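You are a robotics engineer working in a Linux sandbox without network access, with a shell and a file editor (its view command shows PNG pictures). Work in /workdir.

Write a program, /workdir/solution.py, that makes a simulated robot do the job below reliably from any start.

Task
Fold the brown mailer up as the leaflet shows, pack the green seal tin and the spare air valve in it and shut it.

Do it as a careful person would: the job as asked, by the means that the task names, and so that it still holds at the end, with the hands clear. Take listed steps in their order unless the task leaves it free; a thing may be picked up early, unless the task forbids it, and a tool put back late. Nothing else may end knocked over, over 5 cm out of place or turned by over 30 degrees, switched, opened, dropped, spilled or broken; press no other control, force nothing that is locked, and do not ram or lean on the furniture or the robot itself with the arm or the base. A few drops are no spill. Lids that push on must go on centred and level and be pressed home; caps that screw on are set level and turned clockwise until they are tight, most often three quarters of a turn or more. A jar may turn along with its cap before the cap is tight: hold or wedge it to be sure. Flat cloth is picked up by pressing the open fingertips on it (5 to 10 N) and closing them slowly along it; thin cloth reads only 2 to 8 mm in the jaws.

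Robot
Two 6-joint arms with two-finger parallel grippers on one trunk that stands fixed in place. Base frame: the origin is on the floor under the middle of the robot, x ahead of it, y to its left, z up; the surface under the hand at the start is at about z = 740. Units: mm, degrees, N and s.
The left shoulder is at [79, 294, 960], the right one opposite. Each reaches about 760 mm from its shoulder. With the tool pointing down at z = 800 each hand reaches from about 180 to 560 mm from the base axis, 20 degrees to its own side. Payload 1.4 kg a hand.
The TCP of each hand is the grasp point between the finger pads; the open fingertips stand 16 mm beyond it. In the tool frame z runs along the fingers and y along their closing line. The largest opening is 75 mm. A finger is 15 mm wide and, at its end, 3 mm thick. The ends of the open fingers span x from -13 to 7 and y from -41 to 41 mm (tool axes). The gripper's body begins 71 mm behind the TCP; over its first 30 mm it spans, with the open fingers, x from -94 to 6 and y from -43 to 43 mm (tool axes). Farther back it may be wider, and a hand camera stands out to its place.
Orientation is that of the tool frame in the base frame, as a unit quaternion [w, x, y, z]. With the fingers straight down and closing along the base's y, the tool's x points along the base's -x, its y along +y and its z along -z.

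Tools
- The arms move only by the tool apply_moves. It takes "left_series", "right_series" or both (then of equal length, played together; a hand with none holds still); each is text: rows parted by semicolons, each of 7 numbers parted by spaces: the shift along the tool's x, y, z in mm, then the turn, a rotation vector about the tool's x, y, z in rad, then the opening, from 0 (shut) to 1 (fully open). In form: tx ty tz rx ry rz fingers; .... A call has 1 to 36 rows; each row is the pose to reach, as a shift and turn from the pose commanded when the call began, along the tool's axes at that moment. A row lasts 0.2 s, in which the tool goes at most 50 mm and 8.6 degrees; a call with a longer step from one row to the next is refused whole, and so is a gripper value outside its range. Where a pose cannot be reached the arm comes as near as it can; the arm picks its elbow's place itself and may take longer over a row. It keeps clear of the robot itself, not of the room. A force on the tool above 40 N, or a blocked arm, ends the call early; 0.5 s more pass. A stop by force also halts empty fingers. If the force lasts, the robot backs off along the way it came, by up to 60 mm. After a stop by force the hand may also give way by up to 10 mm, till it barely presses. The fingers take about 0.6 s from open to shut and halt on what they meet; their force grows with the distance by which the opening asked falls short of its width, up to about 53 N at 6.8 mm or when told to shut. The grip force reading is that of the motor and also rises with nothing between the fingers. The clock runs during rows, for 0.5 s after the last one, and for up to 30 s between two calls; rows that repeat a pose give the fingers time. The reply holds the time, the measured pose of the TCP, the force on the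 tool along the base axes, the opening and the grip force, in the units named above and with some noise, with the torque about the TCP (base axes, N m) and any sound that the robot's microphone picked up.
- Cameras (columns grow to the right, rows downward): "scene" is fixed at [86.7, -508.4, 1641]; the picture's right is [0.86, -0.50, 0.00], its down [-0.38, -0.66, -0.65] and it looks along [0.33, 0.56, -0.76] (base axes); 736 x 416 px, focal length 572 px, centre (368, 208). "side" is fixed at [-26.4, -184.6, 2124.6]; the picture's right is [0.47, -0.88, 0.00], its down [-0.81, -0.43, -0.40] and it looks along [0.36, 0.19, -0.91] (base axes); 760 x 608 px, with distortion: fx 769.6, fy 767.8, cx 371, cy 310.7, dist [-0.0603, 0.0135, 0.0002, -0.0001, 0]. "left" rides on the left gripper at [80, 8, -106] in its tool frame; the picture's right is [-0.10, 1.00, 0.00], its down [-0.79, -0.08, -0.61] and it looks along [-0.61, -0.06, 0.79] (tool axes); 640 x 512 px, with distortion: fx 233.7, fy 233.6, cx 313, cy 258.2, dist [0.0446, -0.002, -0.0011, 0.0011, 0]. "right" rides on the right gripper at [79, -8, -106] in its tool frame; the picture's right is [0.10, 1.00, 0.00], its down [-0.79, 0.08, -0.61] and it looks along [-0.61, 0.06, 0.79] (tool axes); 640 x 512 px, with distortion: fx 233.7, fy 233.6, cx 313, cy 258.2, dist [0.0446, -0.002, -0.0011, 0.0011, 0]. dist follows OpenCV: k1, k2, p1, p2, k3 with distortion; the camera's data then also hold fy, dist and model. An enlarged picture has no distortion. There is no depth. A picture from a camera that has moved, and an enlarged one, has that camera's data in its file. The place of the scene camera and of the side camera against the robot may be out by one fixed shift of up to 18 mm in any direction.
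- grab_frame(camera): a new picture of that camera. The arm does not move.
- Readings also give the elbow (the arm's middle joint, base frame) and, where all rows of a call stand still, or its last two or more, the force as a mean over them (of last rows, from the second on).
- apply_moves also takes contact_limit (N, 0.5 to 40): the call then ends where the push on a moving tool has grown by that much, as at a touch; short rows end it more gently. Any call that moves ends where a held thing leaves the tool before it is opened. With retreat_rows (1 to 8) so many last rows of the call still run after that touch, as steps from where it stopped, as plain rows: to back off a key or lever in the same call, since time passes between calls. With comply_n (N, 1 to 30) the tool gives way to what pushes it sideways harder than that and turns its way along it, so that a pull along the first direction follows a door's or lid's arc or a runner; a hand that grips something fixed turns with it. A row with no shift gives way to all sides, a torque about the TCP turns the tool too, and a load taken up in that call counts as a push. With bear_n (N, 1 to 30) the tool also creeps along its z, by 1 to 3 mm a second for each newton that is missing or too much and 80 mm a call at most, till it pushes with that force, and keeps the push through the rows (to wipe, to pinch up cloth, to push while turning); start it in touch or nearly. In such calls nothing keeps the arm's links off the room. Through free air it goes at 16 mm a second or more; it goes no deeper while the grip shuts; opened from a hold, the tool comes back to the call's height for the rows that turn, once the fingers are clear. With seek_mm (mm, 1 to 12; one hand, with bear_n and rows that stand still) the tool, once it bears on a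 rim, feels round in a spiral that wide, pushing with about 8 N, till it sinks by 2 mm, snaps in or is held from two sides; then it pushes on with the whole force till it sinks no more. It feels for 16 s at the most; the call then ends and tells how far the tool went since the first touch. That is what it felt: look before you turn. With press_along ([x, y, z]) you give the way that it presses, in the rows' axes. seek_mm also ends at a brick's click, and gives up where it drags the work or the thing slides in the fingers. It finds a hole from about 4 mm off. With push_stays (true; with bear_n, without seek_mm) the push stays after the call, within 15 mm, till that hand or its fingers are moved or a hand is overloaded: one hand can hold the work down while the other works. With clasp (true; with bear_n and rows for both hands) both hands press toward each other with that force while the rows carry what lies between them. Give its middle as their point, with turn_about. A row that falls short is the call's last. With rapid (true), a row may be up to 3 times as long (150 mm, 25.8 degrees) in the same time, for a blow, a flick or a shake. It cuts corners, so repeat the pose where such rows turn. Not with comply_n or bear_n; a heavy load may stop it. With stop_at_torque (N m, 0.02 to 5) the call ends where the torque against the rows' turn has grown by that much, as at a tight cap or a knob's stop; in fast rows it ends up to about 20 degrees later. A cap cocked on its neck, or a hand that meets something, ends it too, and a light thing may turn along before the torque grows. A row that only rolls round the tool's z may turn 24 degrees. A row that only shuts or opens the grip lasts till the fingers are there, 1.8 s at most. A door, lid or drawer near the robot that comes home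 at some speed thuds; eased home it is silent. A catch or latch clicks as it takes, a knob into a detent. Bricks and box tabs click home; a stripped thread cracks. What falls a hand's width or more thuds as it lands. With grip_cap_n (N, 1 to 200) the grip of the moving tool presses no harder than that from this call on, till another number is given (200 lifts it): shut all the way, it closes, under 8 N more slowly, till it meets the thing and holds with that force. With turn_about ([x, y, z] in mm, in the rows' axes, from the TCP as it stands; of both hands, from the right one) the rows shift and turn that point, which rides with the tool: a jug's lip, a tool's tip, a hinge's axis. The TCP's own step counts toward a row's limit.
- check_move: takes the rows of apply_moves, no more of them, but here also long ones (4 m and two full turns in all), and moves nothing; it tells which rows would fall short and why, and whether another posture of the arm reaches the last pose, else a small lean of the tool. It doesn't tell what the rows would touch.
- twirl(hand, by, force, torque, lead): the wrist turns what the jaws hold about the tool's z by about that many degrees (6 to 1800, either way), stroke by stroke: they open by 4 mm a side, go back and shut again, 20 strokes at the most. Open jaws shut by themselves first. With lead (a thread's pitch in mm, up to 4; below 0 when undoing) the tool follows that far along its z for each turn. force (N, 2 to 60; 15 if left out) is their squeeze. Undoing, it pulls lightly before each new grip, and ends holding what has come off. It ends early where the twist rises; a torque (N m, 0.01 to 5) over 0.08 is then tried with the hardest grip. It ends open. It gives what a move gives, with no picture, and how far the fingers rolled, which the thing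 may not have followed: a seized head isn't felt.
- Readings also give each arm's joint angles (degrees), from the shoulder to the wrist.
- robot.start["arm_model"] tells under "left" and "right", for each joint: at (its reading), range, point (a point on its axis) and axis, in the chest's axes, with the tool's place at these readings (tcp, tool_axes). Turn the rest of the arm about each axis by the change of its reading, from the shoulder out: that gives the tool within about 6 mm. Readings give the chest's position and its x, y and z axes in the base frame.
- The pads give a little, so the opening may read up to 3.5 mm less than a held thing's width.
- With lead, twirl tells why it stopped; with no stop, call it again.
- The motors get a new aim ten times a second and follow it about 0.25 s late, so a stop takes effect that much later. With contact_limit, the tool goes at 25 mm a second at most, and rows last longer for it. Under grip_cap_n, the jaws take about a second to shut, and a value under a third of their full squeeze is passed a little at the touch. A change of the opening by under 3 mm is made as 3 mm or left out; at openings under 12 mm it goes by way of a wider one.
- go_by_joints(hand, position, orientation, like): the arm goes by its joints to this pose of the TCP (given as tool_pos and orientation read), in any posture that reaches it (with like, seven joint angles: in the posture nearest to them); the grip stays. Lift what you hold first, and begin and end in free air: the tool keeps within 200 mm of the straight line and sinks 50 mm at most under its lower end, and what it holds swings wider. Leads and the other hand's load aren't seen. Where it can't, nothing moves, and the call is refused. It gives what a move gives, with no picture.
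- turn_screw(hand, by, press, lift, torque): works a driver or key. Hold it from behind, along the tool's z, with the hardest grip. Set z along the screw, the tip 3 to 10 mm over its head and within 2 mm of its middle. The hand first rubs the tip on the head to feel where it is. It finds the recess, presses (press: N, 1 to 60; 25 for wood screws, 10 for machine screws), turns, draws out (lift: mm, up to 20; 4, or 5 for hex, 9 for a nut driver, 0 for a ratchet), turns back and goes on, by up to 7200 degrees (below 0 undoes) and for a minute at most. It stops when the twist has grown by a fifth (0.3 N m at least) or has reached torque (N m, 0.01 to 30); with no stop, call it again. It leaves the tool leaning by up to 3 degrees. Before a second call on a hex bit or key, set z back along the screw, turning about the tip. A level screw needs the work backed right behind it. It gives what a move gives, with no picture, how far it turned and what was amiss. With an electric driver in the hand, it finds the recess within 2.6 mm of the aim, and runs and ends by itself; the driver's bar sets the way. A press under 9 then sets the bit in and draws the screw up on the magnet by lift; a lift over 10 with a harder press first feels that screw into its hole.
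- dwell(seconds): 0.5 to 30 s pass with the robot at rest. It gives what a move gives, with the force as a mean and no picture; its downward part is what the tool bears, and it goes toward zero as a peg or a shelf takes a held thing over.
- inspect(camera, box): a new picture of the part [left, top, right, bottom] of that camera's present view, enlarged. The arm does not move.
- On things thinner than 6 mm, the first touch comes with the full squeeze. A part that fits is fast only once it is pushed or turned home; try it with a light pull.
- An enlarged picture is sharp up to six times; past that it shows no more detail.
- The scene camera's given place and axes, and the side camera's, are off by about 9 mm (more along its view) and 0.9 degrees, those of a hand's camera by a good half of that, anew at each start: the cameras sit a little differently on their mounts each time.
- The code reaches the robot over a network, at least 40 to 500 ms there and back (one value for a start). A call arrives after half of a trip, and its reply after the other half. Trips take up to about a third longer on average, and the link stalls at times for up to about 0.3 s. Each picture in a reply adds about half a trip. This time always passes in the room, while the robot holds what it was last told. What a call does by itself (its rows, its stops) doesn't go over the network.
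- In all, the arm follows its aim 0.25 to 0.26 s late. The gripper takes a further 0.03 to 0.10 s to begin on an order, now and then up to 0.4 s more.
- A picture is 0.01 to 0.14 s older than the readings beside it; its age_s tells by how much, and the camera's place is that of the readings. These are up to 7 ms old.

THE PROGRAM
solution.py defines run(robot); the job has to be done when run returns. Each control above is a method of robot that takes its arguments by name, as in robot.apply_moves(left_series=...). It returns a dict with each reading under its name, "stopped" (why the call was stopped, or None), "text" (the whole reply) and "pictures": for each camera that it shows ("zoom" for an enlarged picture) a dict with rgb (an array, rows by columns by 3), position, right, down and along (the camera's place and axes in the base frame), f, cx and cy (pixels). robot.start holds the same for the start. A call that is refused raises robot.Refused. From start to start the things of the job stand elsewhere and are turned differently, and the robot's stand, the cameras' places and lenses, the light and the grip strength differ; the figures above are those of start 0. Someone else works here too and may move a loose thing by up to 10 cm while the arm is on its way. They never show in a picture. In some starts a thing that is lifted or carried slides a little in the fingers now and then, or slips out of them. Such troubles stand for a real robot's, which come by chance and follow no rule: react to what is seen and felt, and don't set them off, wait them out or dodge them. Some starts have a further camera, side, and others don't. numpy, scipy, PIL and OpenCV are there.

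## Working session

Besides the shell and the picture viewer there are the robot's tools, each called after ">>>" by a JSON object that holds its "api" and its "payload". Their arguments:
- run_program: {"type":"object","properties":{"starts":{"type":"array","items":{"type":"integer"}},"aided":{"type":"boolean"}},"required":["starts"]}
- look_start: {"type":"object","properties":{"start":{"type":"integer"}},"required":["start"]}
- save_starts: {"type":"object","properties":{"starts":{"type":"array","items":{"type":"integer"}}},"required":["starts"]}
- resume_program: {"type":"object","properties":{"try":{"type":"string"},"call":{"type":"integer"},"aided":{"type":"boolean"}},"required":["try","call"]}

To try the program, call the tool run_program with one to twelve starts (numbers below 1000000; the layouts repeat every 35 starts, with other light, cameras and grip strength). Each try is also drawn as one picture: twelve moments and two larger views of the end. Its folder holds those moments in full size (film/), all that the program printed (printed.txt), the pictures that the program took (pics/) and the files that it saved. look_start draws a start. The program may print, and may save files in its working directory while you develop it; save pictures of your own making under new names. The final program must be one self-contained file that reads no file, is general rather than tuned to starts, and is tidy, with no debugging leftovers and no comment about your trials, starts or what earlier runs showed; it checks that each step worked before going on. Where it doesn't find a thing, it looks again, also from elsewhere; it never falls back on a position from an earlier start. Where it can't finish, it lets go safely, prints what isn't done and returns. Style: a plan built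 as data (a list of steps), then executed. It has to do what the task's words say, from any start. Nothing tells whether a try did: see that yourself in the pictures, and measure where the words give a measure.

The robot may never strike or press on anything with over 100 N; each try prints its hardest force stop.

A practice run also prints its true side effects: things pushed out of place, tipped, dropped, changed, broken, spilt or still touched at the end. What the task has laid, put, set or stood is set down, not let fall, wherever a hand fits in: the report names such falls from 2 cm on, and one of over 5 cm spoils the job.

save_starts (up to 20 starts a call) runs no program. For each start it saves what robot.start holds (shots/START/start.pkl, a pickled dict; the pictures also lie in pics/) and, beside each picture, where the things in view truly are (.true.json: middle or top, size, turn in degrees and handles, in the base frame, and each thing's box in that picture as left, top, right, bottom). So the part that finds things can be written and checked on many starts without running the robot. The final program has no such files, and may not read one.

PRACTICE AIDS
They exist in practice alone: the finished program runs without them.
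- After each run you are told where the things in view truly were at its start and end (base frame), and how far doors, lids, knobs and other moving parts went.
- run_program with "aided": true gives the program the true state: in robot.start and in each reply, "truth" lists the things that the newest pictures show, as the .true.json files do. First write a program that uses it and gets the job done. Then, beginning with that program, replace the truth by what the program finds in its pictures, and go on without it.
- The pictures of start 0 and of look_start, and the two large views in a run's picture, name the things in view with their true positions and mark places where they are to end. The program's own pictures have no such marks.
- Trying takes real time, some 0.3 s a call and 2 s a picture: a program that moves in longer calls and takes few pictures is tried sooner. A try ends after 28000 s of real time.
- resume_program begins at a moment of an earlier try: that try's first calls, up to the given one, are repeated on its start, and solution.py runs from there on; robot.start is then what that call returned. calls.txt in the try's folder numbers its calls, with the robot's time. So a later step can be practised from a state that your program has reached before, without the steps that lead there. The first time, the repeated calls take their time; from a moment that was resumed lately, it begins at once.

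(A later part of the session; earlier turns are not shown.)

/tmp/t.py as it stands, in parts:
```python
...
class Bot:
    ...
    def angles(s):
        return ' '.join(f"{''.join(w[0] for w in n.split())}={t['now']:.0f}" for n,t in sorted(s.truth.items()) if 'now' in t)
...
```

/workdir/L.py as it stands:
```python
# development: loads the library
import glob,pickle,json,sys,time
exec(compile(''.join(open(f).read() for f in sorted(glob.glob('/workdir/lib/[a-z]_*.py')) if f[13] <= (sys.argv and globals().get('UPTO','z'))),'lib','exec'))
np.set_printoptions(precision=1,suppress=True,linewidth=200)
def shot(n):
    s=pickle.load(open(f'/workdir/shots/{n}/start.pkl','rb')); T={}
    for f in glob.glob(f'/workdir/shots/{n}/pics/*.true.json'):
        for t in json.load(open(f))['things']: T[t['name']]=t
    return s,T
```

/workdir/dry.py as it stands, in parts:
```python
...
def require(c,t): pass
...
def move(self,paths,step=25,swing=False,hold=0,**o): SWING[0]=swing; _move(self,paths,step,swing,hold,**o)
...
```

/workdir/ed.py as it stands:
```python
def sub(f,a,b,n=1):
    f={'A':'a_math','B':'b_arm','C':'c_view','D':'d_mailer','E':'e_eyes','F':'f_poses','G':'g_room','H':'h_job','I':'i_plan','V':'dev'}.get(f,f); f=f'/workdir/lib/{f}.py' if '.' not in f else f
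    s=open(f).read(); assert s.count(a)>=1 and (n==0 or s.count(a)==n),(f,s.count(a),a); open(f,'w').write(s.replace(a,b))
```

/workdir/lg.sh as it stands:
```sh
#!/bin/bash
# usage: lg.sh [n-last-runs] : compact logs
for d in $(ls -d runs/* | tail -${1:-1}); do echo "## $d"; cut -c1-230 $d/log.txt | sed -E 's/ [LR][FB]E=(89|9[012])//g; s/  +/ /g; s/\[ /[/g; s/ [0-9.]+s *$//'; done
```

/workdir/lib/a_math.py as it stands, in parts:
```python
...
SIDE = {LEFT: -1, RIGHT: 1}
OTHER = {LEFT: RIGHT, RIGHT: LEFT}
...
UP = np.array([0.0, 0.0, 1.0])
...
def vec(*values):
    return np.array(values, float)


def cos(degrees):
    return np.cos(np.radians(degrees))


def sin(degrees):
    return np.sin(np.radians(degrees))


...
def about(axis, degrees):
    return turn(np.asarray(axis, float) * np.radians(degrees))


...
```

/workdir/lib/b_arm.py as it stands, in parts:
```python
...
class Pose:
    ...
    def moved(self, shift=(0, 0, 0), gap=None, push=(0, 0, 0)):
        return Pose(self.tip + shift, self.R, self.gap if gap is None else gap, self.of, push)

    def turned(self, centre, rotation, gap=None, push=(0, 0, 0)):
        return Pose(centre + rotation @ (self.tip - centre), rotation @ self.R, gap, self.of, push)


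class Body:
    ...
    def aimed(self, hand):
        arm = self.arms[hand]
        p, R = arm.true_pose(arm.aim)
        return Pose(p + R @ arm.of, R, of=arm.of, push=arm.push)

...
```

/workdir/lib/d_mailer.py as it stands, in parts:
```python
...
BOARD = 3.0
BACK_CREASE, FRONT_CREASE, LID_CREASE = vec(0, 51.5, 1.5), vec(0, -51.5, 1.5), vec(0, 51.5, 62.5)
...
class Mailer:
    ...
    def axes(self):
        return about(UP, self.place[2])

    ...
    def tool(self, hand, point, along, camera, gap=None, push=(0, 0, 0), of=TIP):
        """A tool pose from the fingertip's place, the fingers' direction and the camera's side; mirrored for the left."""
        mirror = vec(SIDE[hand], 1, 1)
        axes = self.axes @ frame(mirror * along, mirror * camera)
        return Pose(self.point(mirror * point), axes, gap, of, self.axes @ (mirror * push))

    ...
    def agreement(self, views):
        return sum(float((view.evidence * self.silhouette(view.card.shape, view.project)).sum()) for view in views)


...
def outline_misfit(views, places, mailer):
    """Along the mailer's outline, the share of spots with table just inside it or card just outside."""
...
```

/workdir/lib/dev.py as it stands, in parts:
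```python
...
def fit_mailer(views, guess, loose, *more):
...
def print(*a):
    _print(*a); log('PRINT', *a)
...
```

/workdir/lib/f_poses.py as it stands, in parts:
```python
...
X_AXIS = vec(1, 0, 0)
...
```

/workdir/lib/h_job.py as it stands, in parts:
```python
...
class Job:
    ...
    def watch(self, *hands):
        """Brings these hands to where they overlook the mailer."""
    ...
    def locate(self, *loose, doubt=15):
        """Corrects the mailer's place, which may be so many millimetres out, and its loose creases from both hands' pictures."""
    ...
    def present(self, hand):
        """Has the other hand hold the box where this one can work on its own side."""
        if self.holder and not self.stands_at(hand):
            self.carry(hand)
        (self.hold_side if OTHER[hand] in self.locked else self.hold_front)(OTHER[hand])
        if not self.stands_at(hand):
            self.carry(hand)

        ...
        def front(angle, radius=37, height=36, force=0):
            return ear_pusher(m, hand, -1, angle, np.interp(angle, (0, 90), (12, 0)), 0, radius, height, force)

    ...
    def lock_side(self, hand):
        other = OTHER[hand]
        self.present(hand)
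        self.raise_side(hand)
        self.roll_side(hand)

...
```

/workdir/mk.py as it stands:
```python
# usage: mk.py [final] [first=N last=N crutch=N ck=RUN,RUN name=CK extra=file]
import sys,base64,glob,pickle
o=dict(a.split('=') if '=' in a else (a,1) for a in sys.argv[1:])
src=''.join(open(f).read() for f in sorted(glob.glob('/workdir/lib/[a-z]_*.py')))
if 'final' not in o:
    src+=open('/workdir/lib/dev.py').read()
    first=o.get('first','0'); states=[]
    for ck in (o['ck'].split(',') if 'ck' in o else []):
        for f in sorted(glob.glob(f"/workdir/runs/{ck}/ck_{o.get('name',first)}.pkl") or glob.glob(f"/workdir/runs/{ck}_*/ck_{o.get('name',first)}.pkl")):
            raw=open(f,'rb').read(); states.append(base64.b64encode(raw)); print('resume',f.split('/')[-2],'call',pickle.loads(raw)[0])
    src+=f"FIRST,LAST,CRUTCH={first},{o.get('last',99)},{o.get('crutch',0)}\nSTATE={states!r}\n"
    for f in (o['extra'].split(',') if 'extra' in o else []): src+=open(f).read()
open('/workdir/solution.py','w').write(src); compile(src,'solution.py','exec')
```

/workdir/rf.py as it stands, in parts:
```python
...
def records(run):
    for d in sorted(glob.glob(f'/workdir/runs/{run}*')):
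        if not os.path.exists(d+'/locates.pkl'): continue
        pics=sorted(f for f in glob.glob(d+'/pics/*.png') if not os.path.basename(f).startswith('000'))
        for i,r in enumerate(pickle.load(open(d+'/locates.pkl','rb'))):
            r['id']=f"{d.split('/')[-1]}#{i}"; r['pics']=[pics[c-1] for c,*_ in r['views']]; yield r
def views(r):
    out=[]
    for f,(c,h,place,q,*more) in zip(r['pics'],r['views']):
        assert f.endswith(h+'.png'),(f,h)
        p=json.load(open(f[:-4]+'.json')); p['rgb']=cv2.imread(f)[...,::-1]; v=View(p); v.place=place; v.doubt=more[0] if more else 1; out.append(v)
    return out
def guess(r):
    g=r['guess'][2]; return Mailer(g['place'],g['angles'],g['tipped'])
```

```bash
cd /workdir && cat > /tmp/e.py <<'EOF'
from ed import sub
sub('F','''    return m.tool(hand, tip + vec(5, gap / 2, 0), (-sin(32), 0, -cos(32)), X_AXIS, gap, (0, 0, -press), vec(6, 0, 16))
''','''    return m.tool(hand, tip + vec(5, gap / 2, 0), (-sin(32), 0, -cos(32)), X_AXIS, gap, (0, 0, -press), vec(6, 0, 16))


def lid_pusher(m, hand, lid, tilt, gap, press):
    """The rear one of these fingertips on the lid, shut so far; the jaws tilt toward the front."""
    point = LID_CREASE + 76 * vec(0, -sin(lid), cos(lid)) + vec(5, 0, BOARD / 2)
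    along = about(X_AXIS, tilt) @ (-sin(32), 0, -cos(32))
    return m.tool(hand, point, along, X_AXIS, gap, (0, 0, -press), vec(6, -SIDE[hand] * gap / 2, 16))
''')
sub('H','''        pose, hinge = body.pose(hand), m.point(LID_CREASE)
        self.move({hand: [pose.turned(hinge, about(m.axes[:, 0], angle - m.angles["lid"]), push=(0, 0, -3))
                          for angle in np.linspace(m.angles["lid"], 72, 7)[1:]]}, step=6)
        self.move({hand: body.pose(hand).moved(gap=60)}, hold=2)
        self.move({hand: body.aimed(hand).moved(55 * UP)}, step=15)
        m.angles.update(lid=72, flap=102)
        self.watch(hand)
        self.locate("lid", "flap")
        require(m.angles["lid"] > 60 and m.angles["flap"] > 90, "the flap is not behind the front wall")
''','''        require(m.angles["flap"] > 108, "the flap is not bent far enough to pass the front wall")
        pose, hinge, lid, gap = body.pose(hand), m.point(LID_CREASE), m.angles["lid"], body.gap(hand)
        self.move({hand: [pose.turned(hinge, about(m.axes[:, 0], angle - lid), push=(0, 0, -3))
                          for angle in np.linspace(lid, 66, 6)[1:]]}, step=6)
        self.move({hand: [lid_pusher(m, hand, *row) for row in (
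            (71, (66 - lid) / 2, gap, 3), (75, 5, gap + 2, 3), (82, 0, 44, 4), (90, 0, 48, 6))]}, step=5, hold=2)
        self.move({hand: body.aimed(hand).moved(60 * UP)}, step=15)
        m.angles.update(lid=86, flap=92)
        self.watch(hand)
        self.locate("lid", "flap")
        require(m.angles["lid"] > 70 and m.angles["flap"] > 80, "the flap is not behind the front wall")
''')
EOF
PYTHONPATH=. python3 /tmp/e.py; python3 mk.py first=18 ck=111 extra=x/t.py,x/e.py
```

```text
resume 111_start0 call 507
resume 111_start1 call 502
resume 111_start3 call 583
resume 111_start5 call 451
resume 111_start6 call 486
```

>>> {"api": "resume_program", "payload": {"try": "111_start1", "call": 502, "aided": true}}

```text
start 1: the program ran to its end; ended at 863 s after 55 calls; force stops 0; side effects: none; picture: runs/113_start1/film.png
truly, at the start (base frame, mm): brown mailer middle [463.0, 10.0, 741.0], turned -89.0 degrees; green seal tin middle [416.0, 336.0, 748.0], turned -95.0 degrees; brown mailer inside top [467.0, 10.0, 743.0], turned -89.0 degrees; spare air valve middle [572.0, -295.0, 749.0], turned 50.0 degrees; brown mailer left front ear middle [381.0, 121.0, 741.0], turned to -0.0 degrees (shut 90.0, open 0.0); brown mailer left wall top middle [461.0, 168.0, 741.0], turned to -0.0 degrees (shut 90.0, open 0.0); brown mailer left outer wall middle [461.0, 134.0, 741.0], turned to -0.0 degrees (shut 90.0, open 0.0); brown mailer left inner wall middle [461.0, 201.0, 741.0], turned to -0.0 degrees (shut 90.0, open 0.0); brown mailer front wall middle [381.0, 9.0, 741.0], turned to 0.0 degrees (shut 90.0, open 0.0); brown mailer left back ear middle [542.0, 123.0, 741.0], turned to 0.0 degrees (shut 90.0, open 0.0); brown mailer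 right front ear middle [383.0, -104.0, 741.0], turned to -0.0 degrees (shut 90.0, open 0.0); brown mailer back wall middle [545.0, 11.0, 741.0], turned to -0.0 degrees (shut 90.0, open 0.0); brown mailer right inner wall middle [465.0, -181.0, 741.0], turned to -0.0 degrees (shut 90.0, open 0.0); brown mailer right outer wall middle [464.0, -114.0, 741.0], turned to -0.0 degrees (shut 90.0, open 0.0); brown mailer left lid wing middle [624.0, 116.0, 741.0], turned to 0.0 degrees (shut 90.0, open 0.0); brown mailer right wall top middle [464.0, -148.0, 741.0], turned to -0.0 degrees (shut 90.0, open 0.0)
truly, at the end (base frame, mm): brown mailer middle [443.0, -10.0, 741.0], turned -111.0 degrees; green seal tin middle [446.0, 16.0, 751.0], turned -117.0 degrees; spare air valve middle [423.0, -38.0, 752.0], turned -20.0 degrees; brown mailer right wall top middle [412.0, -94.0, 803.0], turned to 85.1 degrees (shut 90.0, open 0.0); brown mailer right outer wall middle [410.0, -97.0, 772.0], turned to 89.6 degrees (shut 90.0, open 0.0); brown mailer right inner wall middle [413.0, -91.0, 773.0], turned to 94.2 degrees (shut 90.0, open 0.0); brown mailer left wall top middle [475.0, 75.0, 803.0], turned to 80.3 degrees (shut 90.0, open 0.0); brown mailer left outer wall middle [476.0, 78.0, 772.0], turned to 89.6 degrees (shut 90.0, open 0.0); brown mailer left lid wing middle [473.0, 65.0, 778.0], turned to 93.2 degrees (shut 90.0, open 0.0); brown mailer left inner wall middle [474.0, 71.0, 774.0], turned to 98.9 degrees (shut 90.0, open 0.0); brown mailer front wall middle [395.0, 8.0, 772.0], turned to 89.2 degrees (shut 90.0, open 0.0); brown mailer tuck flap middle [398.0, 7.0, 771.0], turned to 88.1 degrees (shut 90.0, open 0.0); brown mailer lid middle [444.0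, -10.0, 800.0], turned to 91.5 degrees (shut 90.0, open 0.0); brown mailer back wall middle [491.0, -28.0, 772.0], turned to 91.2 degrees (shut 90.0, open 0.0); leaflet middle [694.0, 360.0, 873.0], turned -90.0 degrees
truly, parts that move: brown mailer left front ear turns from 90 (shut) to 0 (open) degrees: -0 at the start, -0 to 89.5 on the way, 89.5 at the end; brown mailer left wall top turns from 90 (shut) to 0 (open) degrees: -0 at the start, -0 to 80.3 on the way, 80.3 at the end; brown mailer left outer wall turns from 90 (shut) to 0 (open) degrees: -0 at the start, -0 to 89.6 on the way, 89.6 at the end; brown mailer left inner wall turns from 90 (shut) to 0 (open) degrees: -0 at the start, -0 to 98.9 on the way, 98.9 at the end; brown mailer front wall turns from 90 (shut) to 0 (open) degrees: 0 at the start, 0 to 90.2 on the way, 89.2 at the end; brown mailer left back ear turns from 90 (shut) to 0 (open) degrees: 0 at the start, 0 to 0 on the way, 0 at the end; brown mailer right front ear turns from 90 (shut) to 0 (open) degrees: -0 at the start, -0 to -0 on the way, -0 at the end; brown mailer back wall turns from 90 (shut) to 0 (open) degrees: -0 at the start, -0 to 91.3 on the way, 91.2 at the end
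DONE 863s
```

```bash
cd /workdir && ./lg.sh 1 | tail -n +9
```

```text
 520 829 1678.3 r[7 13 132] lag[3 -3 -2] F[-4 4 4] g36 lid=15 flap=119 LW=93 RW=95 d [1 1] -0 
 522 830 1680 r[8 15 132] lag[3 -2 -2] F[-4 6 4] g32 lid=15 flap=125 LW=93 RW=95 d [0 0] -0 
 524 830 loc tuck_flap:1682 [445 -16 -111] err [0 2 1] flap=125(+0) front=90 lid=15(+1) mis 0.04 
 526 832 1685.0 r[8 2 124] lag[0 -1 -1] F[-5 4 4] g32 lid=26 flap=125 LW=93 RW=95 d [2 1] -1 
 528 834 1685.1 r[9 -8 114] lag[1 -1 -2] F[-4 2 3] g32 lid=37 flap=125 LW=93 RW=95 d [2 1] -1 
 530 835 1685.2 r[10 -17 102] lag[2 -3 -2] F[-2 1 3] g32 lid=48 flap=124 LW=93 RW=95 d [2 1] -1 
 532 837 1685.3 r[11 -25 85] lag[3 -4 -7] F[0 0 5] g32 lid=63 flap=121 LW=93 RW=95 d [2 1] -1 
 534 838 1685.4 r[12 -29 73] lag[4 -3 -7] F[0 -1 5] g32 lid=73 flap=119 LW=93 RW=95 d [2 2] -1 
 536 840 1687.0 r[6 -20 93] lag[-3 5 5] F[-2 2 -2] g31 lid=68 flap=105 LW=93 RW=95 d [-5 5] -1 
 538 842 1687.1 r[6 -19 83] lag[-3 3 0] F[5 -3 1] g34 lid=73 flap=103 LW=93 RW=95 d [-4 0] -1 
 540 843 1687.2 r[7 -19 74] lag[-2 3 0] F[0 1 4] g44 lid=80 flap=98 LW=93 RW=95 d [-3 -2] -1 
 542 845 1687.3 r[8 -22 59] lag[0 0 -5] F[-1 2 10] g48 lid=91 flap=88 LW=93 RW=95 d [-3 -3] -1 
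 544 846 1689 r[4 -20 127] lag[-4 2 3] F[0 1 -4] g48 lid=91 flap=88 LW=93 RW=95 d [-3 -3] -1 
 546 848 1691 r[195 -24 150] lag[0 -1 0] F[-2 2 0] g75 lid=91 flap=88 LW=93 RW=95 d [-3 -3] -1 
 548 848 loc tuck_flap:1692 [443 -10 -111] err [1 0 1] flap=88(+17) front=89 lid=91(+21) mis 0.01 BAD
 548 848 == 19 press the lid home
 550 848 loc press_lid:1698 [443 -10 -111] err [1 0 1] flap=88 front=89 lid=91(+23) mis 0.01 BAD
 557 863 loc press_lid:1709 [443 -10 -111] err [1 0 1] front=89 lid=92(+17) mis 0.01 BAD
 557 863 PRINT DONE
```

```bash
cd /workdir && cat rf.py; tail -8 runs/111_start5/log.txt | cut -c1-200
```

```text
# development: refits the saved locates offline
exec(open('/workdir/L.py').read())
import os
def records(run):
    for d in sorted(glob.glob(f'/workdir/runs/{run}*')):
        if not os.path.exists(d+'/locates.pkl'): continue
        pics=sorted(f for f in glob.glob(d+'/pics/*.png') if not os.path.basename(f).startswith('000'))
        for i,r in enumerate(pickle.load(open(d+'/locates.pkl','rb'))):
            r['id']=f"{d.split('/')[-1]}#{i}"; r['pics']=[pics[c-1] for c,*_ in r['views']]; yield r
def views(r):
    out=[]
    for f,(c,h,place,q,*more) in zip(r['pics'],r['views']):
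        assert f.endswith(h+'.png'),(f,h)
        p=json.load(open(f[:-4]+'.json')); p['rgb']=cv2.imread(f)[...,::-1]; v=View(p); v.place=place; v.doubt=more[0] if more else 1; out.append(v)
    return out
def guess(r):
    g=r['guess'][2]; return Mailer(g['place'],g['angles'],g['tipped'])
 451  752 == 18 tuck the flap in
 453  752  loc tuck_flap:1666 [ 443  -21 -112] err [0 0 0] front=90 LW=91  mis 0.04 
 463  767  loc tuck_flap:1675 [ 445  -22 -112] err [1 1 0] front=90 LW=91 lid=27(+1) flap=113(+0)  mis 0.04 
 469  776  loc tuck_flap:1683 [ 448  -24 -111] err [ 0  0 -1] LW=91 lid=80(+29) flap=98(-6)  mis 0.02 BAD
 469  776 == 19 press the lid home
 471  776  loc press_lid:1689 [ 448  -24 -111] err [ 0  0 -1] LW=91 lid=80(+29) flap=98  mis 0.02 BAD
 478  792  loc press_lid:1700 [ 448  -25 -111] err [0 1 0] front=89 LW=91  mis 0.01 
 478  792 PRINT DONE 792s
```

```bash
cd /workdir && cat > /tmp/a.py <<'EOF'
exec(open('/workdir/rf.py').read())
for run in ('111_start5','113'):
  R=list(records(run))[-3:]
  for r in R:
    V=views(r); g=guess(r); print(r['id'],r['angles'].get('lid'),r['angles'].get('flap'), {k:round(v) for k,v in g.angles.items() if k in('lid','flap','left wing','right wing','front','back')})
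    g.angles.update(lid=90,flap=89)
    m,mis=fit_mailer(V,g,(),15)
    row=[]
    for lid in range(65,101,5):
        m.angles.update(lid=lid,flap=180-lid-2)
        row.append((lid,round(m.agreement(V)),round(outline_misfit(V,[v.place for v in V],m),3)))
    print(row)
    for l0 in (70,80,86):
        g.angles.update(lid=l0,flap=178-l0); m,mis=fit_mailer(V,g,('lid',),15); print(l0,round(m.angles['lid'],1),round(mis,3),end=' | ')
    print()
  print(R[0]['pics'])
EOF
python3 /tmp/a.py
```

```text
111_start5#48 80.3 98.3 {'front': 88, 'back': 90, 'lid': 72, 'flap': 102, 'left wing': 95, 'right wing': 97}
[(65, 14635, np.float64(0.075)), (70, 14904, np.float64(0.047)), (75, 14924, np.float64(0.035)), (80, 14962, np.float64(0.03)), (85, 14983, np.float64(0.027)), (90, 14975, np.float64(0.026)), (95, 14835, np.float64(0.026)), (100, 14522, np.float64(0.062))]
70 80.3 0.016 | 80 80.2 0.016 | 86 80.0 0.016 | 
111_start5#49 80.3 98.3 {'front': 88, 'back': 91, 'lid': 109, 'flap': 92, 'left wing': 95, 'right wing': 97}
[(65, 14639, np.float64(0.072)), (70, 14877, np.float64(0.048)), (75, 14887, np.float64(0.035)), (80, 14929, np.float64(0.031)), (85, 14947, np.float64(0.028)), (90, 14944, np.float64(0.028)), (95, 14795, np.float64(0.028)), (100, 14464, np.float64(0.067))]
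70 80.5 0.017 | 80 111.6 0.018 | 86 80.1 0.017 | 
111_start5#50 None None {'front': 88, 'back': 91, 'lid': 90, 'flap': 89, 'left wing': 95, 'right wing': 97}
[(65, 14385, np.float64(0.097)), (70, 14763, np.float64(0.052)), (75, 14774, np.float64(0.046)), (80, 14796, np.float64(0.044)), (85, 14907, np.float64(0.025)), (90, 14959, np.float64(0.019)), (95, 14941, np.float64(0.019)), (100, 14623, np.float64(0.037))]
70 115.4 0.009 | 80 111.7 0.009 | 86 108.9 0.008 | 
['/workdir/runs/111_start5/pics/517_left.png', '/workdir/runs/111_start5/pics/518_right.png']Traceback (most recent call last):
  File "/tmp/a.py", line 5, in <module>
    V=views(r); g=guess(r); print(r['id'],r['angles'].get('lid'),r['angles'].get('flap'), {k:round(v) for k,v in g.angles.items() if k in('lid','flap','left wing','right wing','front','back')})
  File "<string>", line 13, in views
AssertionError: ('/workdir/runs/113_start1/pics/598_left.png', 'right')
```

```bash
cd /workdir && cat > /tmp/e.py <<'EOF'
from ed import sub
sub('D','''    start = x.copy()
    for scale in (0.5, 0.25, 0.1):
        for i in range(3 + len(loose)):
            trials = [x + step * scale * spread[i] * np.eye(len(x))[i] for step in (0, -1, 1, -2, 2, -3, 3, -4, 4)]
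''','''    start, most = x.copy(), [LID_SHUT if name == "lid" else np.inf for name in ("x", "y", "yaw", *names)]
    for scale in (0.5, 0.25, 0.1):
        for i in range(3 + len(loose)):
            trials = [np.minimum(x + step * scale * spread[i] * np.eye(len(x))[i], most) for step in (0, -1, 1, -2, 2, -3, 3, -4, 4)]
''')
sub('D','''BOARD = 3.0
''','''BOARD, LID_SHUT = 3.0, 86
''')
sub('H','''require(m.angles["lid"] > 86, "the lid does not stay shut")''','''require(m.angles["lid"] > LID_SHUT, "the lid does not stay shut")''')
sub('H','''        m.angles.update(lid=86, flap=92)
        self.watch(hand)
        self.locate("lid", "flap")
        require(m.angles["lid"] > 70 and m.angles["flap"] > 80, "the flap is not behind the front wall")
''','''        m.angles.update(lid=84, flap=90)
        self.watch(hand)
        self.locate("lid", "flap")
        require(m.angles["lid"] > 70 and m.angles["flap"] > 80, "the flap is not behind the front wall")
''')
EOF
PYTHONPATH=. python3 /tmp/e.py; python3 /tmp/a.py 2>&1 | grep '|'; python3 mk.py first=18 ck=111
```

```text
70 80.3 0.016 | 80 80.2 0.016 | 86 80.0 0.016 | 
70 80.5 0.017 | 80 80.5 0.017 | 86 80.1 0.017 | 
70 86.7 0.008 | 80 86.6 0.008 | 86 86.7 0.008 | 
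resume 111_start0 call 507
resume 111_start1 call 502
resume 111_start3 call 583
resume 111_start5 call 451
resume 111_start6 call 486
```

>>> {"api": "resume_program", "payload": {"try": "111_start0", "call": 507, "aided": true}}

```text
start 0: the program ran to its end; ended at 950 s after 28 calls; force stops 0; side effects: none; picture: runs/114_start0/film.png
truly, at the start (base frame, mm): brown mailer middle [429.0, 30.0, 741.0], turned -123.0 degrees; green seal tin middle [399.0, 383.0, 748.0], turned 162.0 degrees; brown mailer inside top [433.0, 27.0, 743.0], turned -123.0 degrees; spare air valve middle [586.0, -223.0, 749.0], turned 81.0 degrees; brown mailer left front ear middle [423.0, 168.0, 741.0], turned to -0.0 degrees (shut 90.0, open 0.0); brown mailer front wall middle [361.0, 74.0, 741.0], turned to 0.0 degrees (shut 90.0, open 0.0); brown mailer left outer wall middle [497.0, 134.0, 741.0], turned to -0.0 degrees (shut 90.0, open 0.0); brown mailer left wall top middle [515.0, 162.0, 741.0], turned to -0.0 degrees (shut 90.0, open 0.0); brown mailer left inner wall middle [533.0, 190.0, 741.0], turned to -0.0 degrees (shut 90.0, open 0.0); brown mailer right front ear middle [301.0, -21.0, 741.0], turned to -0.0 degrees (shut 90.0, open 0.0); brown mailer left back ear middle [558.0, 80.0, 741.0], turned to 0.0 degrees (shut 90.0, open 0.0); brown mailer back wall middle [499.0, -15.0, 741.0], turned to -0.0 degrees (shut 90.0, open 0.0); brown mailer right outer wall middle [362.0, -75.0, 741.0], turned to -0.0 degrees (shut 90.0, open 0.0); brown mailer right wall top middle [344.0, -103.0, 741.0], turned to -0.0 degrees (shut 90.0, open 0.0); leaflet middle [645.0, 404.0, 873.0], turned -76.0 degrees; brown mailer right back ear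 middle [436.0, -109.0, 741.0], turned to 0.0 degrees (shut 90.0, open 0.0)
truly, at the end (base frame, mm): brown mailer middle [441.0, -20.0, 741.0], turned -108.0 degrees; green seal tin middle [430.0, 5.0, 751.0], turned 145.0 degrees; brown mailer inside top [445.0, -21.0, 743.0], turned -108.0 degrees; spare air valve middle [425.0, -49.0, 752.0], turned -17.0 degrees; brown mailer right wall top middle [412.0, -106.0, 802.0], turned to 91.2 degrees (shut 90.0, open 0.0); brown mailer right front ear middle [385.0, -96.0, 771.0], turned to 89.6 degrees (shut 90.0, open 0.0); brown mailer right outer wall middle [411.0, -109.0, 772.0], turned to 89.6 degrees (shut 90.0, open 0.0); brown mailer right lid wing middle [416.0, -98.0, 778.0], turned to 90.8 degrees (shut 90.0, open 0.0); brown mailer right inner wall middle [414.0, -102.0, 773.0], turned to 88.1 degrees (shut 90.0, open 0.0); brown mailer right back ear middle [439.0, -114.0, 770.0], turned to 89.5 degrees (shut 90.0, open 0.0); brown mailer left front ear middle [442.0, 75.0, 771.0], turned to 89.5 degrees (shut 90.0, open 0.0); brown mailer left wall top middle [469.0, 66.0, 803.0], turned to 82.9 degrees (shut 90.0, open 0.0); brown mailer left outer wall middle [470.0, 69.0, 772.0], turned to 89.6 degrees (shut 90.0, open 0.0); brown mailer left inner wall middle [468.0, 62.0, 774.0], turned to 96.4 degrees (shut 90.0, open 0.0); brown mailer left lid wing middle [467.0, 55.0, 778.0], turned to 95.1 degrees (shut 90.0, open 0.0); brown mailer front wall middle [392.0, -4.0, 772.0], turned to 89.2 degrees (shut 90.0, open 0.0)
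truly, parts that move: brown mailer left front ear turns from 90 (shut) to 0 (open) degrees: -0 at the start, -3.8 to 165.5 on the way, 89.5 at the end; brown mailer front wall turns from 90 (shut) to 0 (open) degrees: 0 at the start, -3.1 to 137.5 on the way, 89.2 at the end; brown mailer left outer wall turns from 90 (shut) to 0 (open) degrees: -0 at the start, -1.5 to 90.4 on the way, 89.6 at the end; brown mailer left wall top turns from 90 (shut) to 0 (open) degrees: -0 at the start, -0 to 98.4 on the way, 82.9 at the end; brown mailer left inner wall turns from 90 (shut) to 0 (open) degrees: -0 at the start, -0 to 111.7 on the way, 96.4 at the end; brown mailer right front ear turns from 90 (shut) to 0 (open) degrees: -0 at the start, -3.8 to 168.3 on the way, 89.6 at the end; brown mailer left back ear turns from 90 (shut) to 0 (open) degrees: 0 at the start, -0.2 to 153.1 on the way, 89.4 at the end; brown mailer back wall turns from 90 (shut) to 0 (open) degrees: -0 at the start, -0 to 136.5 on the way, 91.2 at the end
DONE 949s
```

>>> {"api": "resume_program", "payload": {"try": "111_start3", "call": 583, "aided": true}}

```text
start 3: the program ran to its end; ended at 1019 s after 28 calls; force stops 0; side effects: none; picture: runs/115_start3/film.png
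truly, at the start (base frame, mm): brown mailer middle [447.0, -25.0, 741.0], turned -82.0 degrees; green seal tin middle [506.0, 349.0, 748.0], turned 11.0 degrees; brown mailer inside top [451.0, -25.0, 743.0], turned -82.0 degrees; spare air valve middle [421.0, -317.0, 749.0], turned 23.0 degrees; brown mailer front wall middle [366.0, -36.0, 741.0], turned to 0.0 degrees (shut 90.0, open 0.0); brown mailer right front ear middle [383.0, -148.0, 741.0], turned to -0.0 degrees (shut 90.0, open 0.0); brown mailer left front ear middle [352.0, 75.0, 741.0], turned to -0.0 degrees (shut 90.0, open 0.0); brown mailer right outer wall middle [465.0, -148.0, 741.0], turned to -0.0 degrees (shut 90.0, open 0.0); brown mailer right wall top middle [469.0, -181.0, 741.0], turned to -0.0 degrees (shut 90.0, open 0.0); brown mailer right inner wall middle [474.0, -214.0, 741.0], turned to -0.0 degrees (shut 90.0, open 0.0); brown mailer left outer wall middle [430.0, 98.0, 741.0], turned to -0.0 degrees (shut 90.0, open 0.0); brown mailer back wall middle [529.0, -14.0, 741.0], turned to -0.0 degrees (shut 90.0, open 0.0); brown mailer right back ear middle [543.0, -125.0, 741.0], turned to 0.0 degrees (shut 90.0, open 0.0); brown mailer left wall top middle [425.0, 131.0, 741.0], turned to -0.0 degrees (shut 90.0, open 0.0); brown mailer left inner wall middle [421.0, 164.0, 741.0], turned to -0.0 degrees (shut 90.0, open 0.0); brown mailer left back ear middle [511.0, 98.0, 741.0], turned to 0.0 degrees (shut 90.0, open 0.0)
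truly, at the end (base frame, mm): brown mailer middle [444.0, -11.0, 741.0], turned -108.0 degrees; green seal tin middle [447.0, 13.0, 751.0], turned -6.0 degrees; brown mailer inside top [447.0, -13.0, 743.0], turned -108.0 degrees; spare air valve middle [427.0, -39.0, 752.0], turned -18.0 degrees; brown mailer right wall top middle [415.0, -97.0, 802.0], turned to 93.4 degrees (shut 90.0, open 0.0); brown mailer right front ear middle [387.0, -88.0, 771.0], turned to 89.4 degrees (shut 90.0, open 0.0); brown mailer right outer wall middle [414.0, -100.0, 772.0], turned to 89.6 degrees (shut 90.0, open 0.0); brown mailer right inner wall middle [416.0, -93.0, 772.0], turned to 85.9 degrees (shut 90.0, open 0.0); brown mailer right lid wing middle [419.0, -88.0, 778.0], turned to 94.4 degrees (shut 90.0, open 0.0); brown mailer right back ear middle [442.0, -106.0, 770.0], turned to 89.5 degrees (shut 90.0, open 0.0); brown mailer left front ear middle [444.0, 83.0, 771.0], turned to 89.5 degrees (shut 90.0, open 0.0); brown mailer left wall top middle [472.0, 74.0, 803.0], turned to 80.8 degrees (shut 90.0, open 0.0); brown mailer left outer wall middle [473.0, 77.0, 772.0], turned to 89.6 degrees (shut 90.0, open 0.0); brown mailer left inner wall middle [471.0, 71.0, 774.0], turned to 98.4 degrees (shut 90.0, open 0.0); brown mailer left lid wing middle [471.0, 66.0, 778.0], turned to 90.1 degrees (shut 90.0, open 0.0); brown mailer front wall middle [394.0, 5.0, 772.0], turned to 89.2 degrees (shut 90.0, open 0.0)
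truly, parts that move: brown mailer front wall turns from 90 (shut) to 0 (open) degrees: 0 at the start, -3.9 to 138.8 on the way, 89.2 at the end; brown mailer right front ear turns from 90 (shut) to 0 (open) degrees: -0 at the start, -5.7 to 167.5 on the way, 89.4 at the end; brown mailer left front ear turns from 90 (shut) to 0 (open) degrees: -0 at the start, -5.7 to 164.6 on the way, 89.5 at the end; brown mailer right outer wall turns from 90 (shut) to 0 (open) degrees: -0 at the start, -1.3 to 90.4 on the way, 89.6 at the end; brown mailer right wall top turns from 90 (shut) to 0 (open) degrees: -0 at the start, -0.2 to 98.1 on the way, 93.4 at the end; brown mailer right inner wall turns from 90 (shut) to 0 (open) degrees: -0 at the start, -0.2 to 110.4 on the way, 85.9 at the end; brown mailer left outer wall turns from 90 (shut) to 0 (open) degrees: -0 at the start, -1 to 90.4 on the way, 89.6 at the end; brown mailer back wall turns from 90 (shut) to 0 (open) degrees: -0 at the start, -0 to 136 on the way, 91.2 at the end
DONE 1018s
```

```bash
cd /workdir && ./lg.sh 2
```

```text
## runs/114_start0
 507 905 == 18 tuck the flap in
 509 905 loc tuck_flap:1673 [437 -15 -109] err [-2 1 0] front=89 mis 0.03 
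 517 920 STOP tuck_flap:1680 stopped in row 2 (right hand): the held thing left the tool; the commanded pose is now the measured one
 520 922 loc tuck_flap:1682 [439 -16 -109] err [-1 2 0] front=89 flap=114(+0) lid=24(+1) mis 0.03 
 526 933 loc tuck_flap:1692 [441 -20 -108] err [-2 1 -1] lid=92(-5) mis 0.00 
 526 933 == 19 press the lid home
 528 933 loc press_lid:1698 [441 -20 -108] err [-2 1 -1] lid=92(-5) mis 0.00 
 535 949 loc press_lid:1709 [441 -20 -108] err [-1 1 -1] front=89 mis 0.01 
 535 949 PRINT DONE
## runs/115_start3
 583 978 == 18 tuck the flap in
 585 978 loc tuck_flap:1673 [444 -8 -111] err [0 0 0] RW=94 flap=44(-0) mis 0.03 
 595 991 loc tuck_flap:1682 [445 -8 -111] err [1 2 0] RW=94 flap=115(+0) lid=27(+2) front=89 mis 0.03 
 597 996 STOP tuck_flap:1687 stopped in row 1 (right hand): the held thing left the tool; the commanded pose is now the measured one
 602 1003 loc tuck_flap:1692 [443 -11 -108] err [0 0 0] RW=94 lid=92(-5) mis 0.01 
 602 1003 == 19 press the lid home
 604 1003 loc press_lid:1698 [443 -11 -108] err [0 0 0] RW=94 lid=92(-5) mis 0.00 
 611 1018 loc press_lid:1709 [444 -11 -108] err [-1 0 -1] RW=94 front=89 mis 0.01 
 611 1018 PRINT DONE
```

```bash
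cd /workdir && cat lib/c_view.py lib/e_eyes.py; python3 - <<'EOF'
import json,glob
for n in range(35):
    T={}
    for f in glob.glob(f'shots/{n}/**/*.true.json',recursive=True):
        d=json.load(open(f)); d=d if isinstance(d,list) else d.get('things',d)
        for t in d: T[t['name']]=t
    print(n,[ (k[-5:],[round(v) for v in T[k]['centre'][:2]]) for k in ('green seal tin','spare air valve') if k in T],end='; ' if n%2==0 else '\n')
EOF
```

```text
# ---------------------------------------------------------------- pictures

CELL = 3.0
MAP_X, MAP_Y = np.arange(0, 950, CELL), np.arange(-800, 800, CELL)
LEAFLET_WIDTH, LEAFLET_HEIGHT, LEAFLET_LEAN = 420, 297, 27
MOUNT_SPREAD = vec(5, 5, 5, 0.5, 0.5, 0.5)
FINGER_DEPTH = vec(1.7, 0, -2.9, 0, 0, 0)
FINGER_SLANT = vec((-10.8, 10.9), (-14.6, 6.9), (-20.1, -0.1), (-25.8, -9.1), (-32.3, -19.1), (-38.2, -28.1), (-43.1, -35.1))
FINGER_BACK = vec((2.4, 11.9), (3.6, 4.9), (5.0, -3.1), (6.4, -11.1), (9.5, -19.1), (13.7, -29.1), (17.8, -39.1), (21.5, -48.1))


class View:
    """A picture with its camera's lens and place, and which of its pixels show card, table or the green tin."""

    def __init__(self, picture):
        self.focal = vec(picture["f"], picture.get("fy", picture["f"]))
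        self.centre = vec(picture["cx"], picture["cy"])
        self.dist = vec(*picture.get("dist", (0, 0, 0, 0, 0)))
        u, _, v = np.linalg.svd(np.c_[picture["right"], picture["down"], picture["along"]])
        self.place, self.doubt = (vec(*picture["position"]), u @ v), 1.0
        red, green, blue = cv2.split(cv2.GaussianBlur(np.asarray(picture["rgb"], np.float32), (0, 0), 0.6))
        tint = (red - blue) / (red + blue + 20)
        self.tint = tint - np.median(tint[abs(tint - 0.02) < 0.1])
        self.warmth = self.tint * (red + blue + 20)
        self.light = np.maximum(np.maximum(red, green), blue)
        self.green = (2 * green - red - blue) / (2 * green + red + blue + 40) > 0.08
        self.card = (self.tint > 0.09) & ~self.green
        self.table = (self.tint < -0.08) & (self.tint > -0.36) & ~self.green
        self.evidence = np.select([self.card, self.table], [1.0, -1.0], -0.1).astype(np.float32)

    def project(self, points, place=None):
        p, R = place or self.place
        local = (points - p) @ R
        depth = np.maximum(local[..., 2], 1e-3)
        x, y = np.clip(local[..., 0] / depth, -2.5, 2.5), np.clip(local[..., 1] / depth, -2.5, 2.5)
        k1, k2, p1, p2, k3 = self.dist
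        r2 = x * x + y * y
        k = 1 + r2 * (k1 + r2 * (k2 + r2 * k3))
        bent = x * k + 2 * p1 * x * y + p2 * (r2 + 2 * x * x), y * k + p1 * (r2 + 2 * y * y) + 2 * p2 * x * y
        return np.stack(bent, -1) * self.focal + self.centre

    def normals(self, points, tangents, place=None):
        uv = self.project(points, place)
        along = unit(self.project(points + tangents, place) - uv)
        return uv, np.c_[-along[:, 1], along[:, 0]]

    def from_above(self, height, *images):
        """The images as maps of the plane at this height over the table (rows along y, columns along x)."""
        uv = self.project(np.stack(np.broadcast_arrays(MAP_X, MAP_Y[:, None], TABLE + height), -1))
        return [np.nan_to_num(sample(image, uv)) for image in images]


def sample(image, uv):
    return map_coordinates(np.asarray(image, np.float32), [uv[..., 1], uv[..., 0]], order=1, cval=np.nan)


def peaks(scores, offsets, least):
    """For each row, the offset of its best score to a part of a step, and whether it counts."""
    scores = np.nan_to_num(scores)
    best = scores.argmax(1)
    at, rows = np.clip(best, 1, scores.shape[1] - 2), np.arange(len(best))
    a, b, c = scores[rows, at - 1], scores[rows, at], scores[rows, at + 1]
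    part = np.clip(0.5 * (a - c) / np.minimum(a - 2 * b + c, -1e-6), -0.5, 0.5)
    return offsets[at] + part * (offsets[1] - offsets[0]), (b > least) & (at == best)


def displaced(place, change):
    p, R = place
    return p + change[:3], turn(np.radians(change[3:6])) @ R


def finger_outline(gap):
    points, tangents = [], []
    for side in (-1, 1):
        slant = np.c_[FINGER_SLANT[:, 0], np.full(len(FINGER_SLANT), side * gap / 2), FINGER_SLANT[:, 1]]
        back = np.c_[np.full(len(FINGER_BACK), 7.0), side * (gap / 2 + FINGER_BACK[:, 0]), FINGER_BACK[:, 1]]
        for line, sense in ((slant, side), (back, -side)):
            for a, b in zip(line, line[1:]):
                points += [a + f * (b - a) for f in (0.125, 0.375, 0.625, 0.875)]
                tangents += [sense * unit(b - a)] * 4
        points += [vec(7, side * (gap / 2 + y), 14.7) for y in (1.2, 1.4, 1.6, 1.8)]
        tangents += [vec(0, -1, 0)] * 4
    return np.array(points), np.array(tangents)


def fit_mount(view, nominal, gap):
    """How the hand camera really sits, from the outline of the open fingers; None if they aren't clear."""
    points, tangents = finger_outline(gap)
    mount = np.zeros(6)
    for reach in (22, 12, 6, 3, 2):
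        uv, normals = view.normals(points, tangents, displaced(nominal, mount))
        offsets = np.arange(-reach - 3, reach + 3.1, 0.5)
        line = sample(view.light, uv[:, None] + normals[:, None] * offsets[:, None])
        dark_inside = line[:, 2:-10] < np.minimum(100, 0.7 * line[:, 10:-2])
        shift, found = peaks((line[:, 7:-5] - line[:, 5:-7]) * dark_inside, offsets[6:-6], 12)
        seen = uv + normals * shift[:, None]

        def residuals(x):
            return ((view.project(points, displaced(nominal, x)) - seen) * normals).sum(1)[found]

        mount, _ = refine(residuals, mount, 0, MOUNT_SPREAD, reach / 5)
    return mount + FINGER_DEPTH if found.sum() > 85 and np.median(abs(residuals(mount))) < 0.35 else None


def blobs(mask):
    """The connected parts of a map as arrays of their cells' places, largest first."""
    count, labels, stats, _ = cv2.connectedComponentsWithStats(mask.astype(np.uint8), connectivity=4)
    for label in sorted(range(1, count), key=lambda i: -stats[i, cv2.CC_STAT_AREA]):
        if stats[label, cv2.CC_STAT_AREA] >= 50:
            rows, columns = np.nonzero(labels == label)
            yield np.c_[MAP_X[columns], MAP_Y[rows]], labels == label


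def find_table(views):
    """How far ahead the near edge of the table lies."""
    votes = sum(view.from_above(0, view.table)[0] for view in views)
    cells, _ = next(blobs(cv2.morphologyEx(np.uint8(votes > 0.5), cv2.MORPH_OPEN, np.ones((5, 5)))), ((), None))
    require(len(cells) > 10000, "the table is not in view")
    return np.percentile([cells[cells[:, 1] == y, 0].min() for y in np.unique(cells[:, 1])[::5]], 30)


def find_leaflet(view, edge):
    """The right end of the white leaflet's lower edge and the way it leans; None if it isn't in view."""
    white = ~view.table & (view.tint < 0.1) & (view.light > np.median(view.light[view.table]))
    table, white = view.from_above(0, view.table, white)
    allowed = (abs(MAP_X - edge - 320) < 160) & (abs(MAP_Y[:, None] - 200) < 250)
    cells, found = np.stack(np.meshgrid(*[np.arange(-150, 151) * CELL] * 2), -1), []
    for facing in range(-24, 25, 3):
        depth, along = cells @ level(facing)[:2], cells @ level(facing + 90)[:2]
        near, within = ((depth > -rim) & (depth < 60) & (along > -rim) & (along < LEAFLET_WIDTH) for rim in (30, 0))
        scores = (cv2.filter2D(white - table, -1, np.float32(within)) + cv2.filter2D(table - white, -1, np.float32(near & ~within)))
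        _, score, _, (column, row) = cv2.minMaxLoc(scores * allowed / near.sum())
        found.append((score, MAP_X[column], MAP_Y[row], facing))
    score, x, y, facing = max(found)
    return (vec(x, y, TABLE), facing) if score > 0.3 else None


def find_thing(view, name):
    """Middle and heading of the tin or the valve where it lies clear in the picture, else None."""
    ground = view.table | view.card
    thing, ground = view.from_above(10, view.green if name == TIN else ~ground & ~view.green, ground)
    thing = cv2.morphologyEx(np.uint8(thing > 0.5), cv2.MORPH_CLOSE, np.ones((3, 3)))
    thing = cv2.morphologyEx(thing, cv2.MORPH_OPEN, np.ones((3, 3)))
    found = []
    for cells, mask in blobs(thing):
        if len(cells) < 700:
            rim = (cv2.dilate(np.uint8(mask), np.ones((7, 7))) - cv2.dilate(np.uint8(mask), np.ones((3, 3)))) > 0
            (_, _), sides, _ = cv2.minAreaRect(np.float32(cells))
            middle = cv2.convexHull(np.float32(cells))
            moments = cv2.moments(middle)
            centre = vec(moments["m10"], moments["m01"]) / max(moments["m00"], 1)
            camera = view.place[0]
            smear = 19 * np.linalg.norm(centre - camera[:2]) / (camera[2] - TABLE)
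            excess = np.sort(sides) + CELL - SIZE[name]
            if ground[rim].mean() > 0.85 and excess.min() > -9 and excess.max() < 9 + smear and smear < 35:
                yaw = heading((moments["mu20"] - moments["mu02"], 2 * moments["mu11"])) / 2
                found.append((smear, centre, yaw))
    return min(found, key=lambda each: each[0]) if found else None


# ---------------------------------------------------------------- the hands' cameras

class Eyes:
    """Takes pictures with the hands' cameras and calibrates the arms on the flat blank."""

    def __init__(self, body):
        self.body = body
        self.nominal = {}
        self.sightings = []

    def grab(self, camera):
        return View(self.body.robot.grab_frame(camera=camera)["pictures"][camera])

    def look(self, hand):
        """A picture whose camera stands where the calibration puts it, with the motor angles."""
        view, arm = self.grab(hand), self.body.arms[hand]
        place, axes = view.place
        if hand not in self.nominal:
            p, R = self.body.reading(hand)
            self.nominal[hand] = R.T @ (place - p), R.T @ axes
        R = axes @ self.nominal[hand][1].T
        view.q = arm.solve(place - R @ self.nominal[hand][0], R)
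        view.place, view.doubt = self.camera(hand, view.q), 1 + np.linalg.norm(arm.push) / 15
        return view

    def camera(self, hand, q, calibration=None):
        arm = self.body.arms[hand]
        p, R = arm.true_pose(q, calibration)
        offset, axes = displaced(self.nominal[hand], arm.mount)
        return p + R @ offset, R @ axes

    def find_mount(self, hand, view):
        mount = fit_mount(view, self.nominal[hand], self.body.gap(hand))
        if mount is not None:
            self.body.arms[hand].mount = mount
            view.place = self.camera(hand, view.q)
        return mount is not None

    def sight_blank(self, hand, view, blank):
        """Adds one picture of the flat blank to the calibration, and corrects the blank's place."""
        evidence, = view.from_above(BOARD, 1.0 * view.card - view.table)
        apparent, share = match_blank(evidence, blank.place[2] + np.arange(-14, 15, 2))
        fit = fit_camera(view, apparent) if share > 0.2 else None
        if fit is not None:
            (p, R), information = fit
            spread = np.linalg.inv(information) + np.diag(vec(0.5, 0.5, 0.5, 0.15, 0.15, 0.15) ** 2)
            weight = np.linalg.cholesky(np.linalg.inv(spread)).T
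            self.sightings.append((hand, view.q, apparent.local(p), apparent.axes.T @ R, weight))
            self.calibrate(blank)

    def misses(self, x):
        """For each sighting, how far these calibrations and this place of the blank miss it, in its own spreads."""
        count, rows = len(CALIBRATION_SPREAD), []
        blank = Mailer(x[2 * count:])
        for hand, q, place, axes, weight in self.sightings:
            p, R = self.camera(hand, q, x[count * HANDS.index(hand):][:count])
            rows.append(weight @ np.r_[p - blank.point(place), np.degrees(rotvec(R @ (blank.axes @ axes).T))])
        return np.array(rows)

    def calibrate(self, blank):
        left, right = (self.body.arms[hand] for hand in HANDS)
        x = np.r_[left.calibration, right.calibration, blank.place]
        spread = 3 * np.r_[CALIBRATION_SPREAD, CALIBRATION_SPREAD, 50, 50, 20]
        x, _ = refine(lambda y: self.misses(y).ravel() / 3, x, np.r_[0 * x[:-3], blank.place], spread, 1.0)
        left.calibration, right.calibration, blank.place = np.split(x, [len(CALIBRATION_SPREAD), len(x) - 3])
        self.miss = np.sqrt((self.misses(x) ** 2).mean(1))


0 [('l tin', [399, 383]), ('valve', [586, -223])]; 1 [('l tin', [416, 336]), ('valve', [572, -295])]
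2 [('l tin', [331, 299]), ('valve', [314, -303])]; 3 [('l tin', [506, 349]), ('valve', [421, -317])]
4 [('l tin', [402, 334]), ('valve', [393, -202])]; 5 [('l tin', [387, 261]), ('valve', [538, -284])]
6 [('l tin', [461, 377]), ('valve', [457, -215])]; 7 [('l tin', [393, 269]), ('valve', [323, -233])]
8 [('l tin', [231, 227]), ('valve', [278, -334])]; 9 [('l tin', [407, 452]), ('valve', [476, -233])]
10 [('l tin', [496, 315]), ('valve', [716, -259])]; 11 [('l tin', [268, 343]), ('valve', [412, -256])]
12 [('l tin', [412, 335]), ('valve', [388, -264])]; 13 [('l tin', [434, 250]), ('valve', [337, -290])]
14 [('l tin', [337, 240]), ('valve', [399, -327])]; 15 [('l tin', [503, 329]), ('valve', [429, -306])]
16 [('l tin', [362, 218]), ('valve', [377, -400])]; 17 [('l tin', [373, 213]), ('valve', [382, -257])]
18 [('l tin', [311, 140]), ('valve', [452, -477])]; 19 [('l tin', [275, 237]), ('valve', [301, -398])]
20 [('l tin', [316, 313]), ('valve', [352, -162])]; 21 [('l tin', [417, 387]), ('valve', [565, -144])]
22 [('l tin', [543, 441]), ('valve', [455, -147])]; 23 [('l tin', [358, 433]), ('valve', [497, -167])]
24 [('l tin', [476, 313]), ('valve', [350, -280])]; 25 [('l tin', [512, 458]), ('valve', [598, -277])]
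26 [('l tin', [382, 186]), ('valve', [428, -342])]; 27 [('l tin', [302, 305]), ('valve', [460, -228])]
28 [('l tin', [481, 292]), ('valve', [271, -236])]; 29 [('l tin', [459, 358]), ('valve', [514, -292])]
30 [('l tin', [500, 421]), ('valve', [576, -81])]; 31 [('l tin', [404, 312]), ('valve', [396, -347])]
32 [('l tin', [494, 482]), ('valve', [664, -114])]; 33 [('l tin', [362, 298]), ('valve', [414, -302])]
34 [('l tin', [394, 297]), ('valve', [466, -250])]; 
```

```bash
cd /workdir && cat > /tmp/e.py <<'EOF'
from ed import sub
sub('H','''require(m.angles["lid"] > LID_SHUT, "the lid does not stay shut")''','''require(m.angles["lid"] > LID_SHUT - 2, "the lid does not stay shut")''')
sub('H','''    def lock_side(self, hand):
        other = OTHER[hand]
        self.present(hand)''','''    def lock_side(self, hand):
        self.present(hand)''')
EOF
PYTHONPATH=. python3 /tmp/e.py; python3 mk.py
```

```text
(no output)
```

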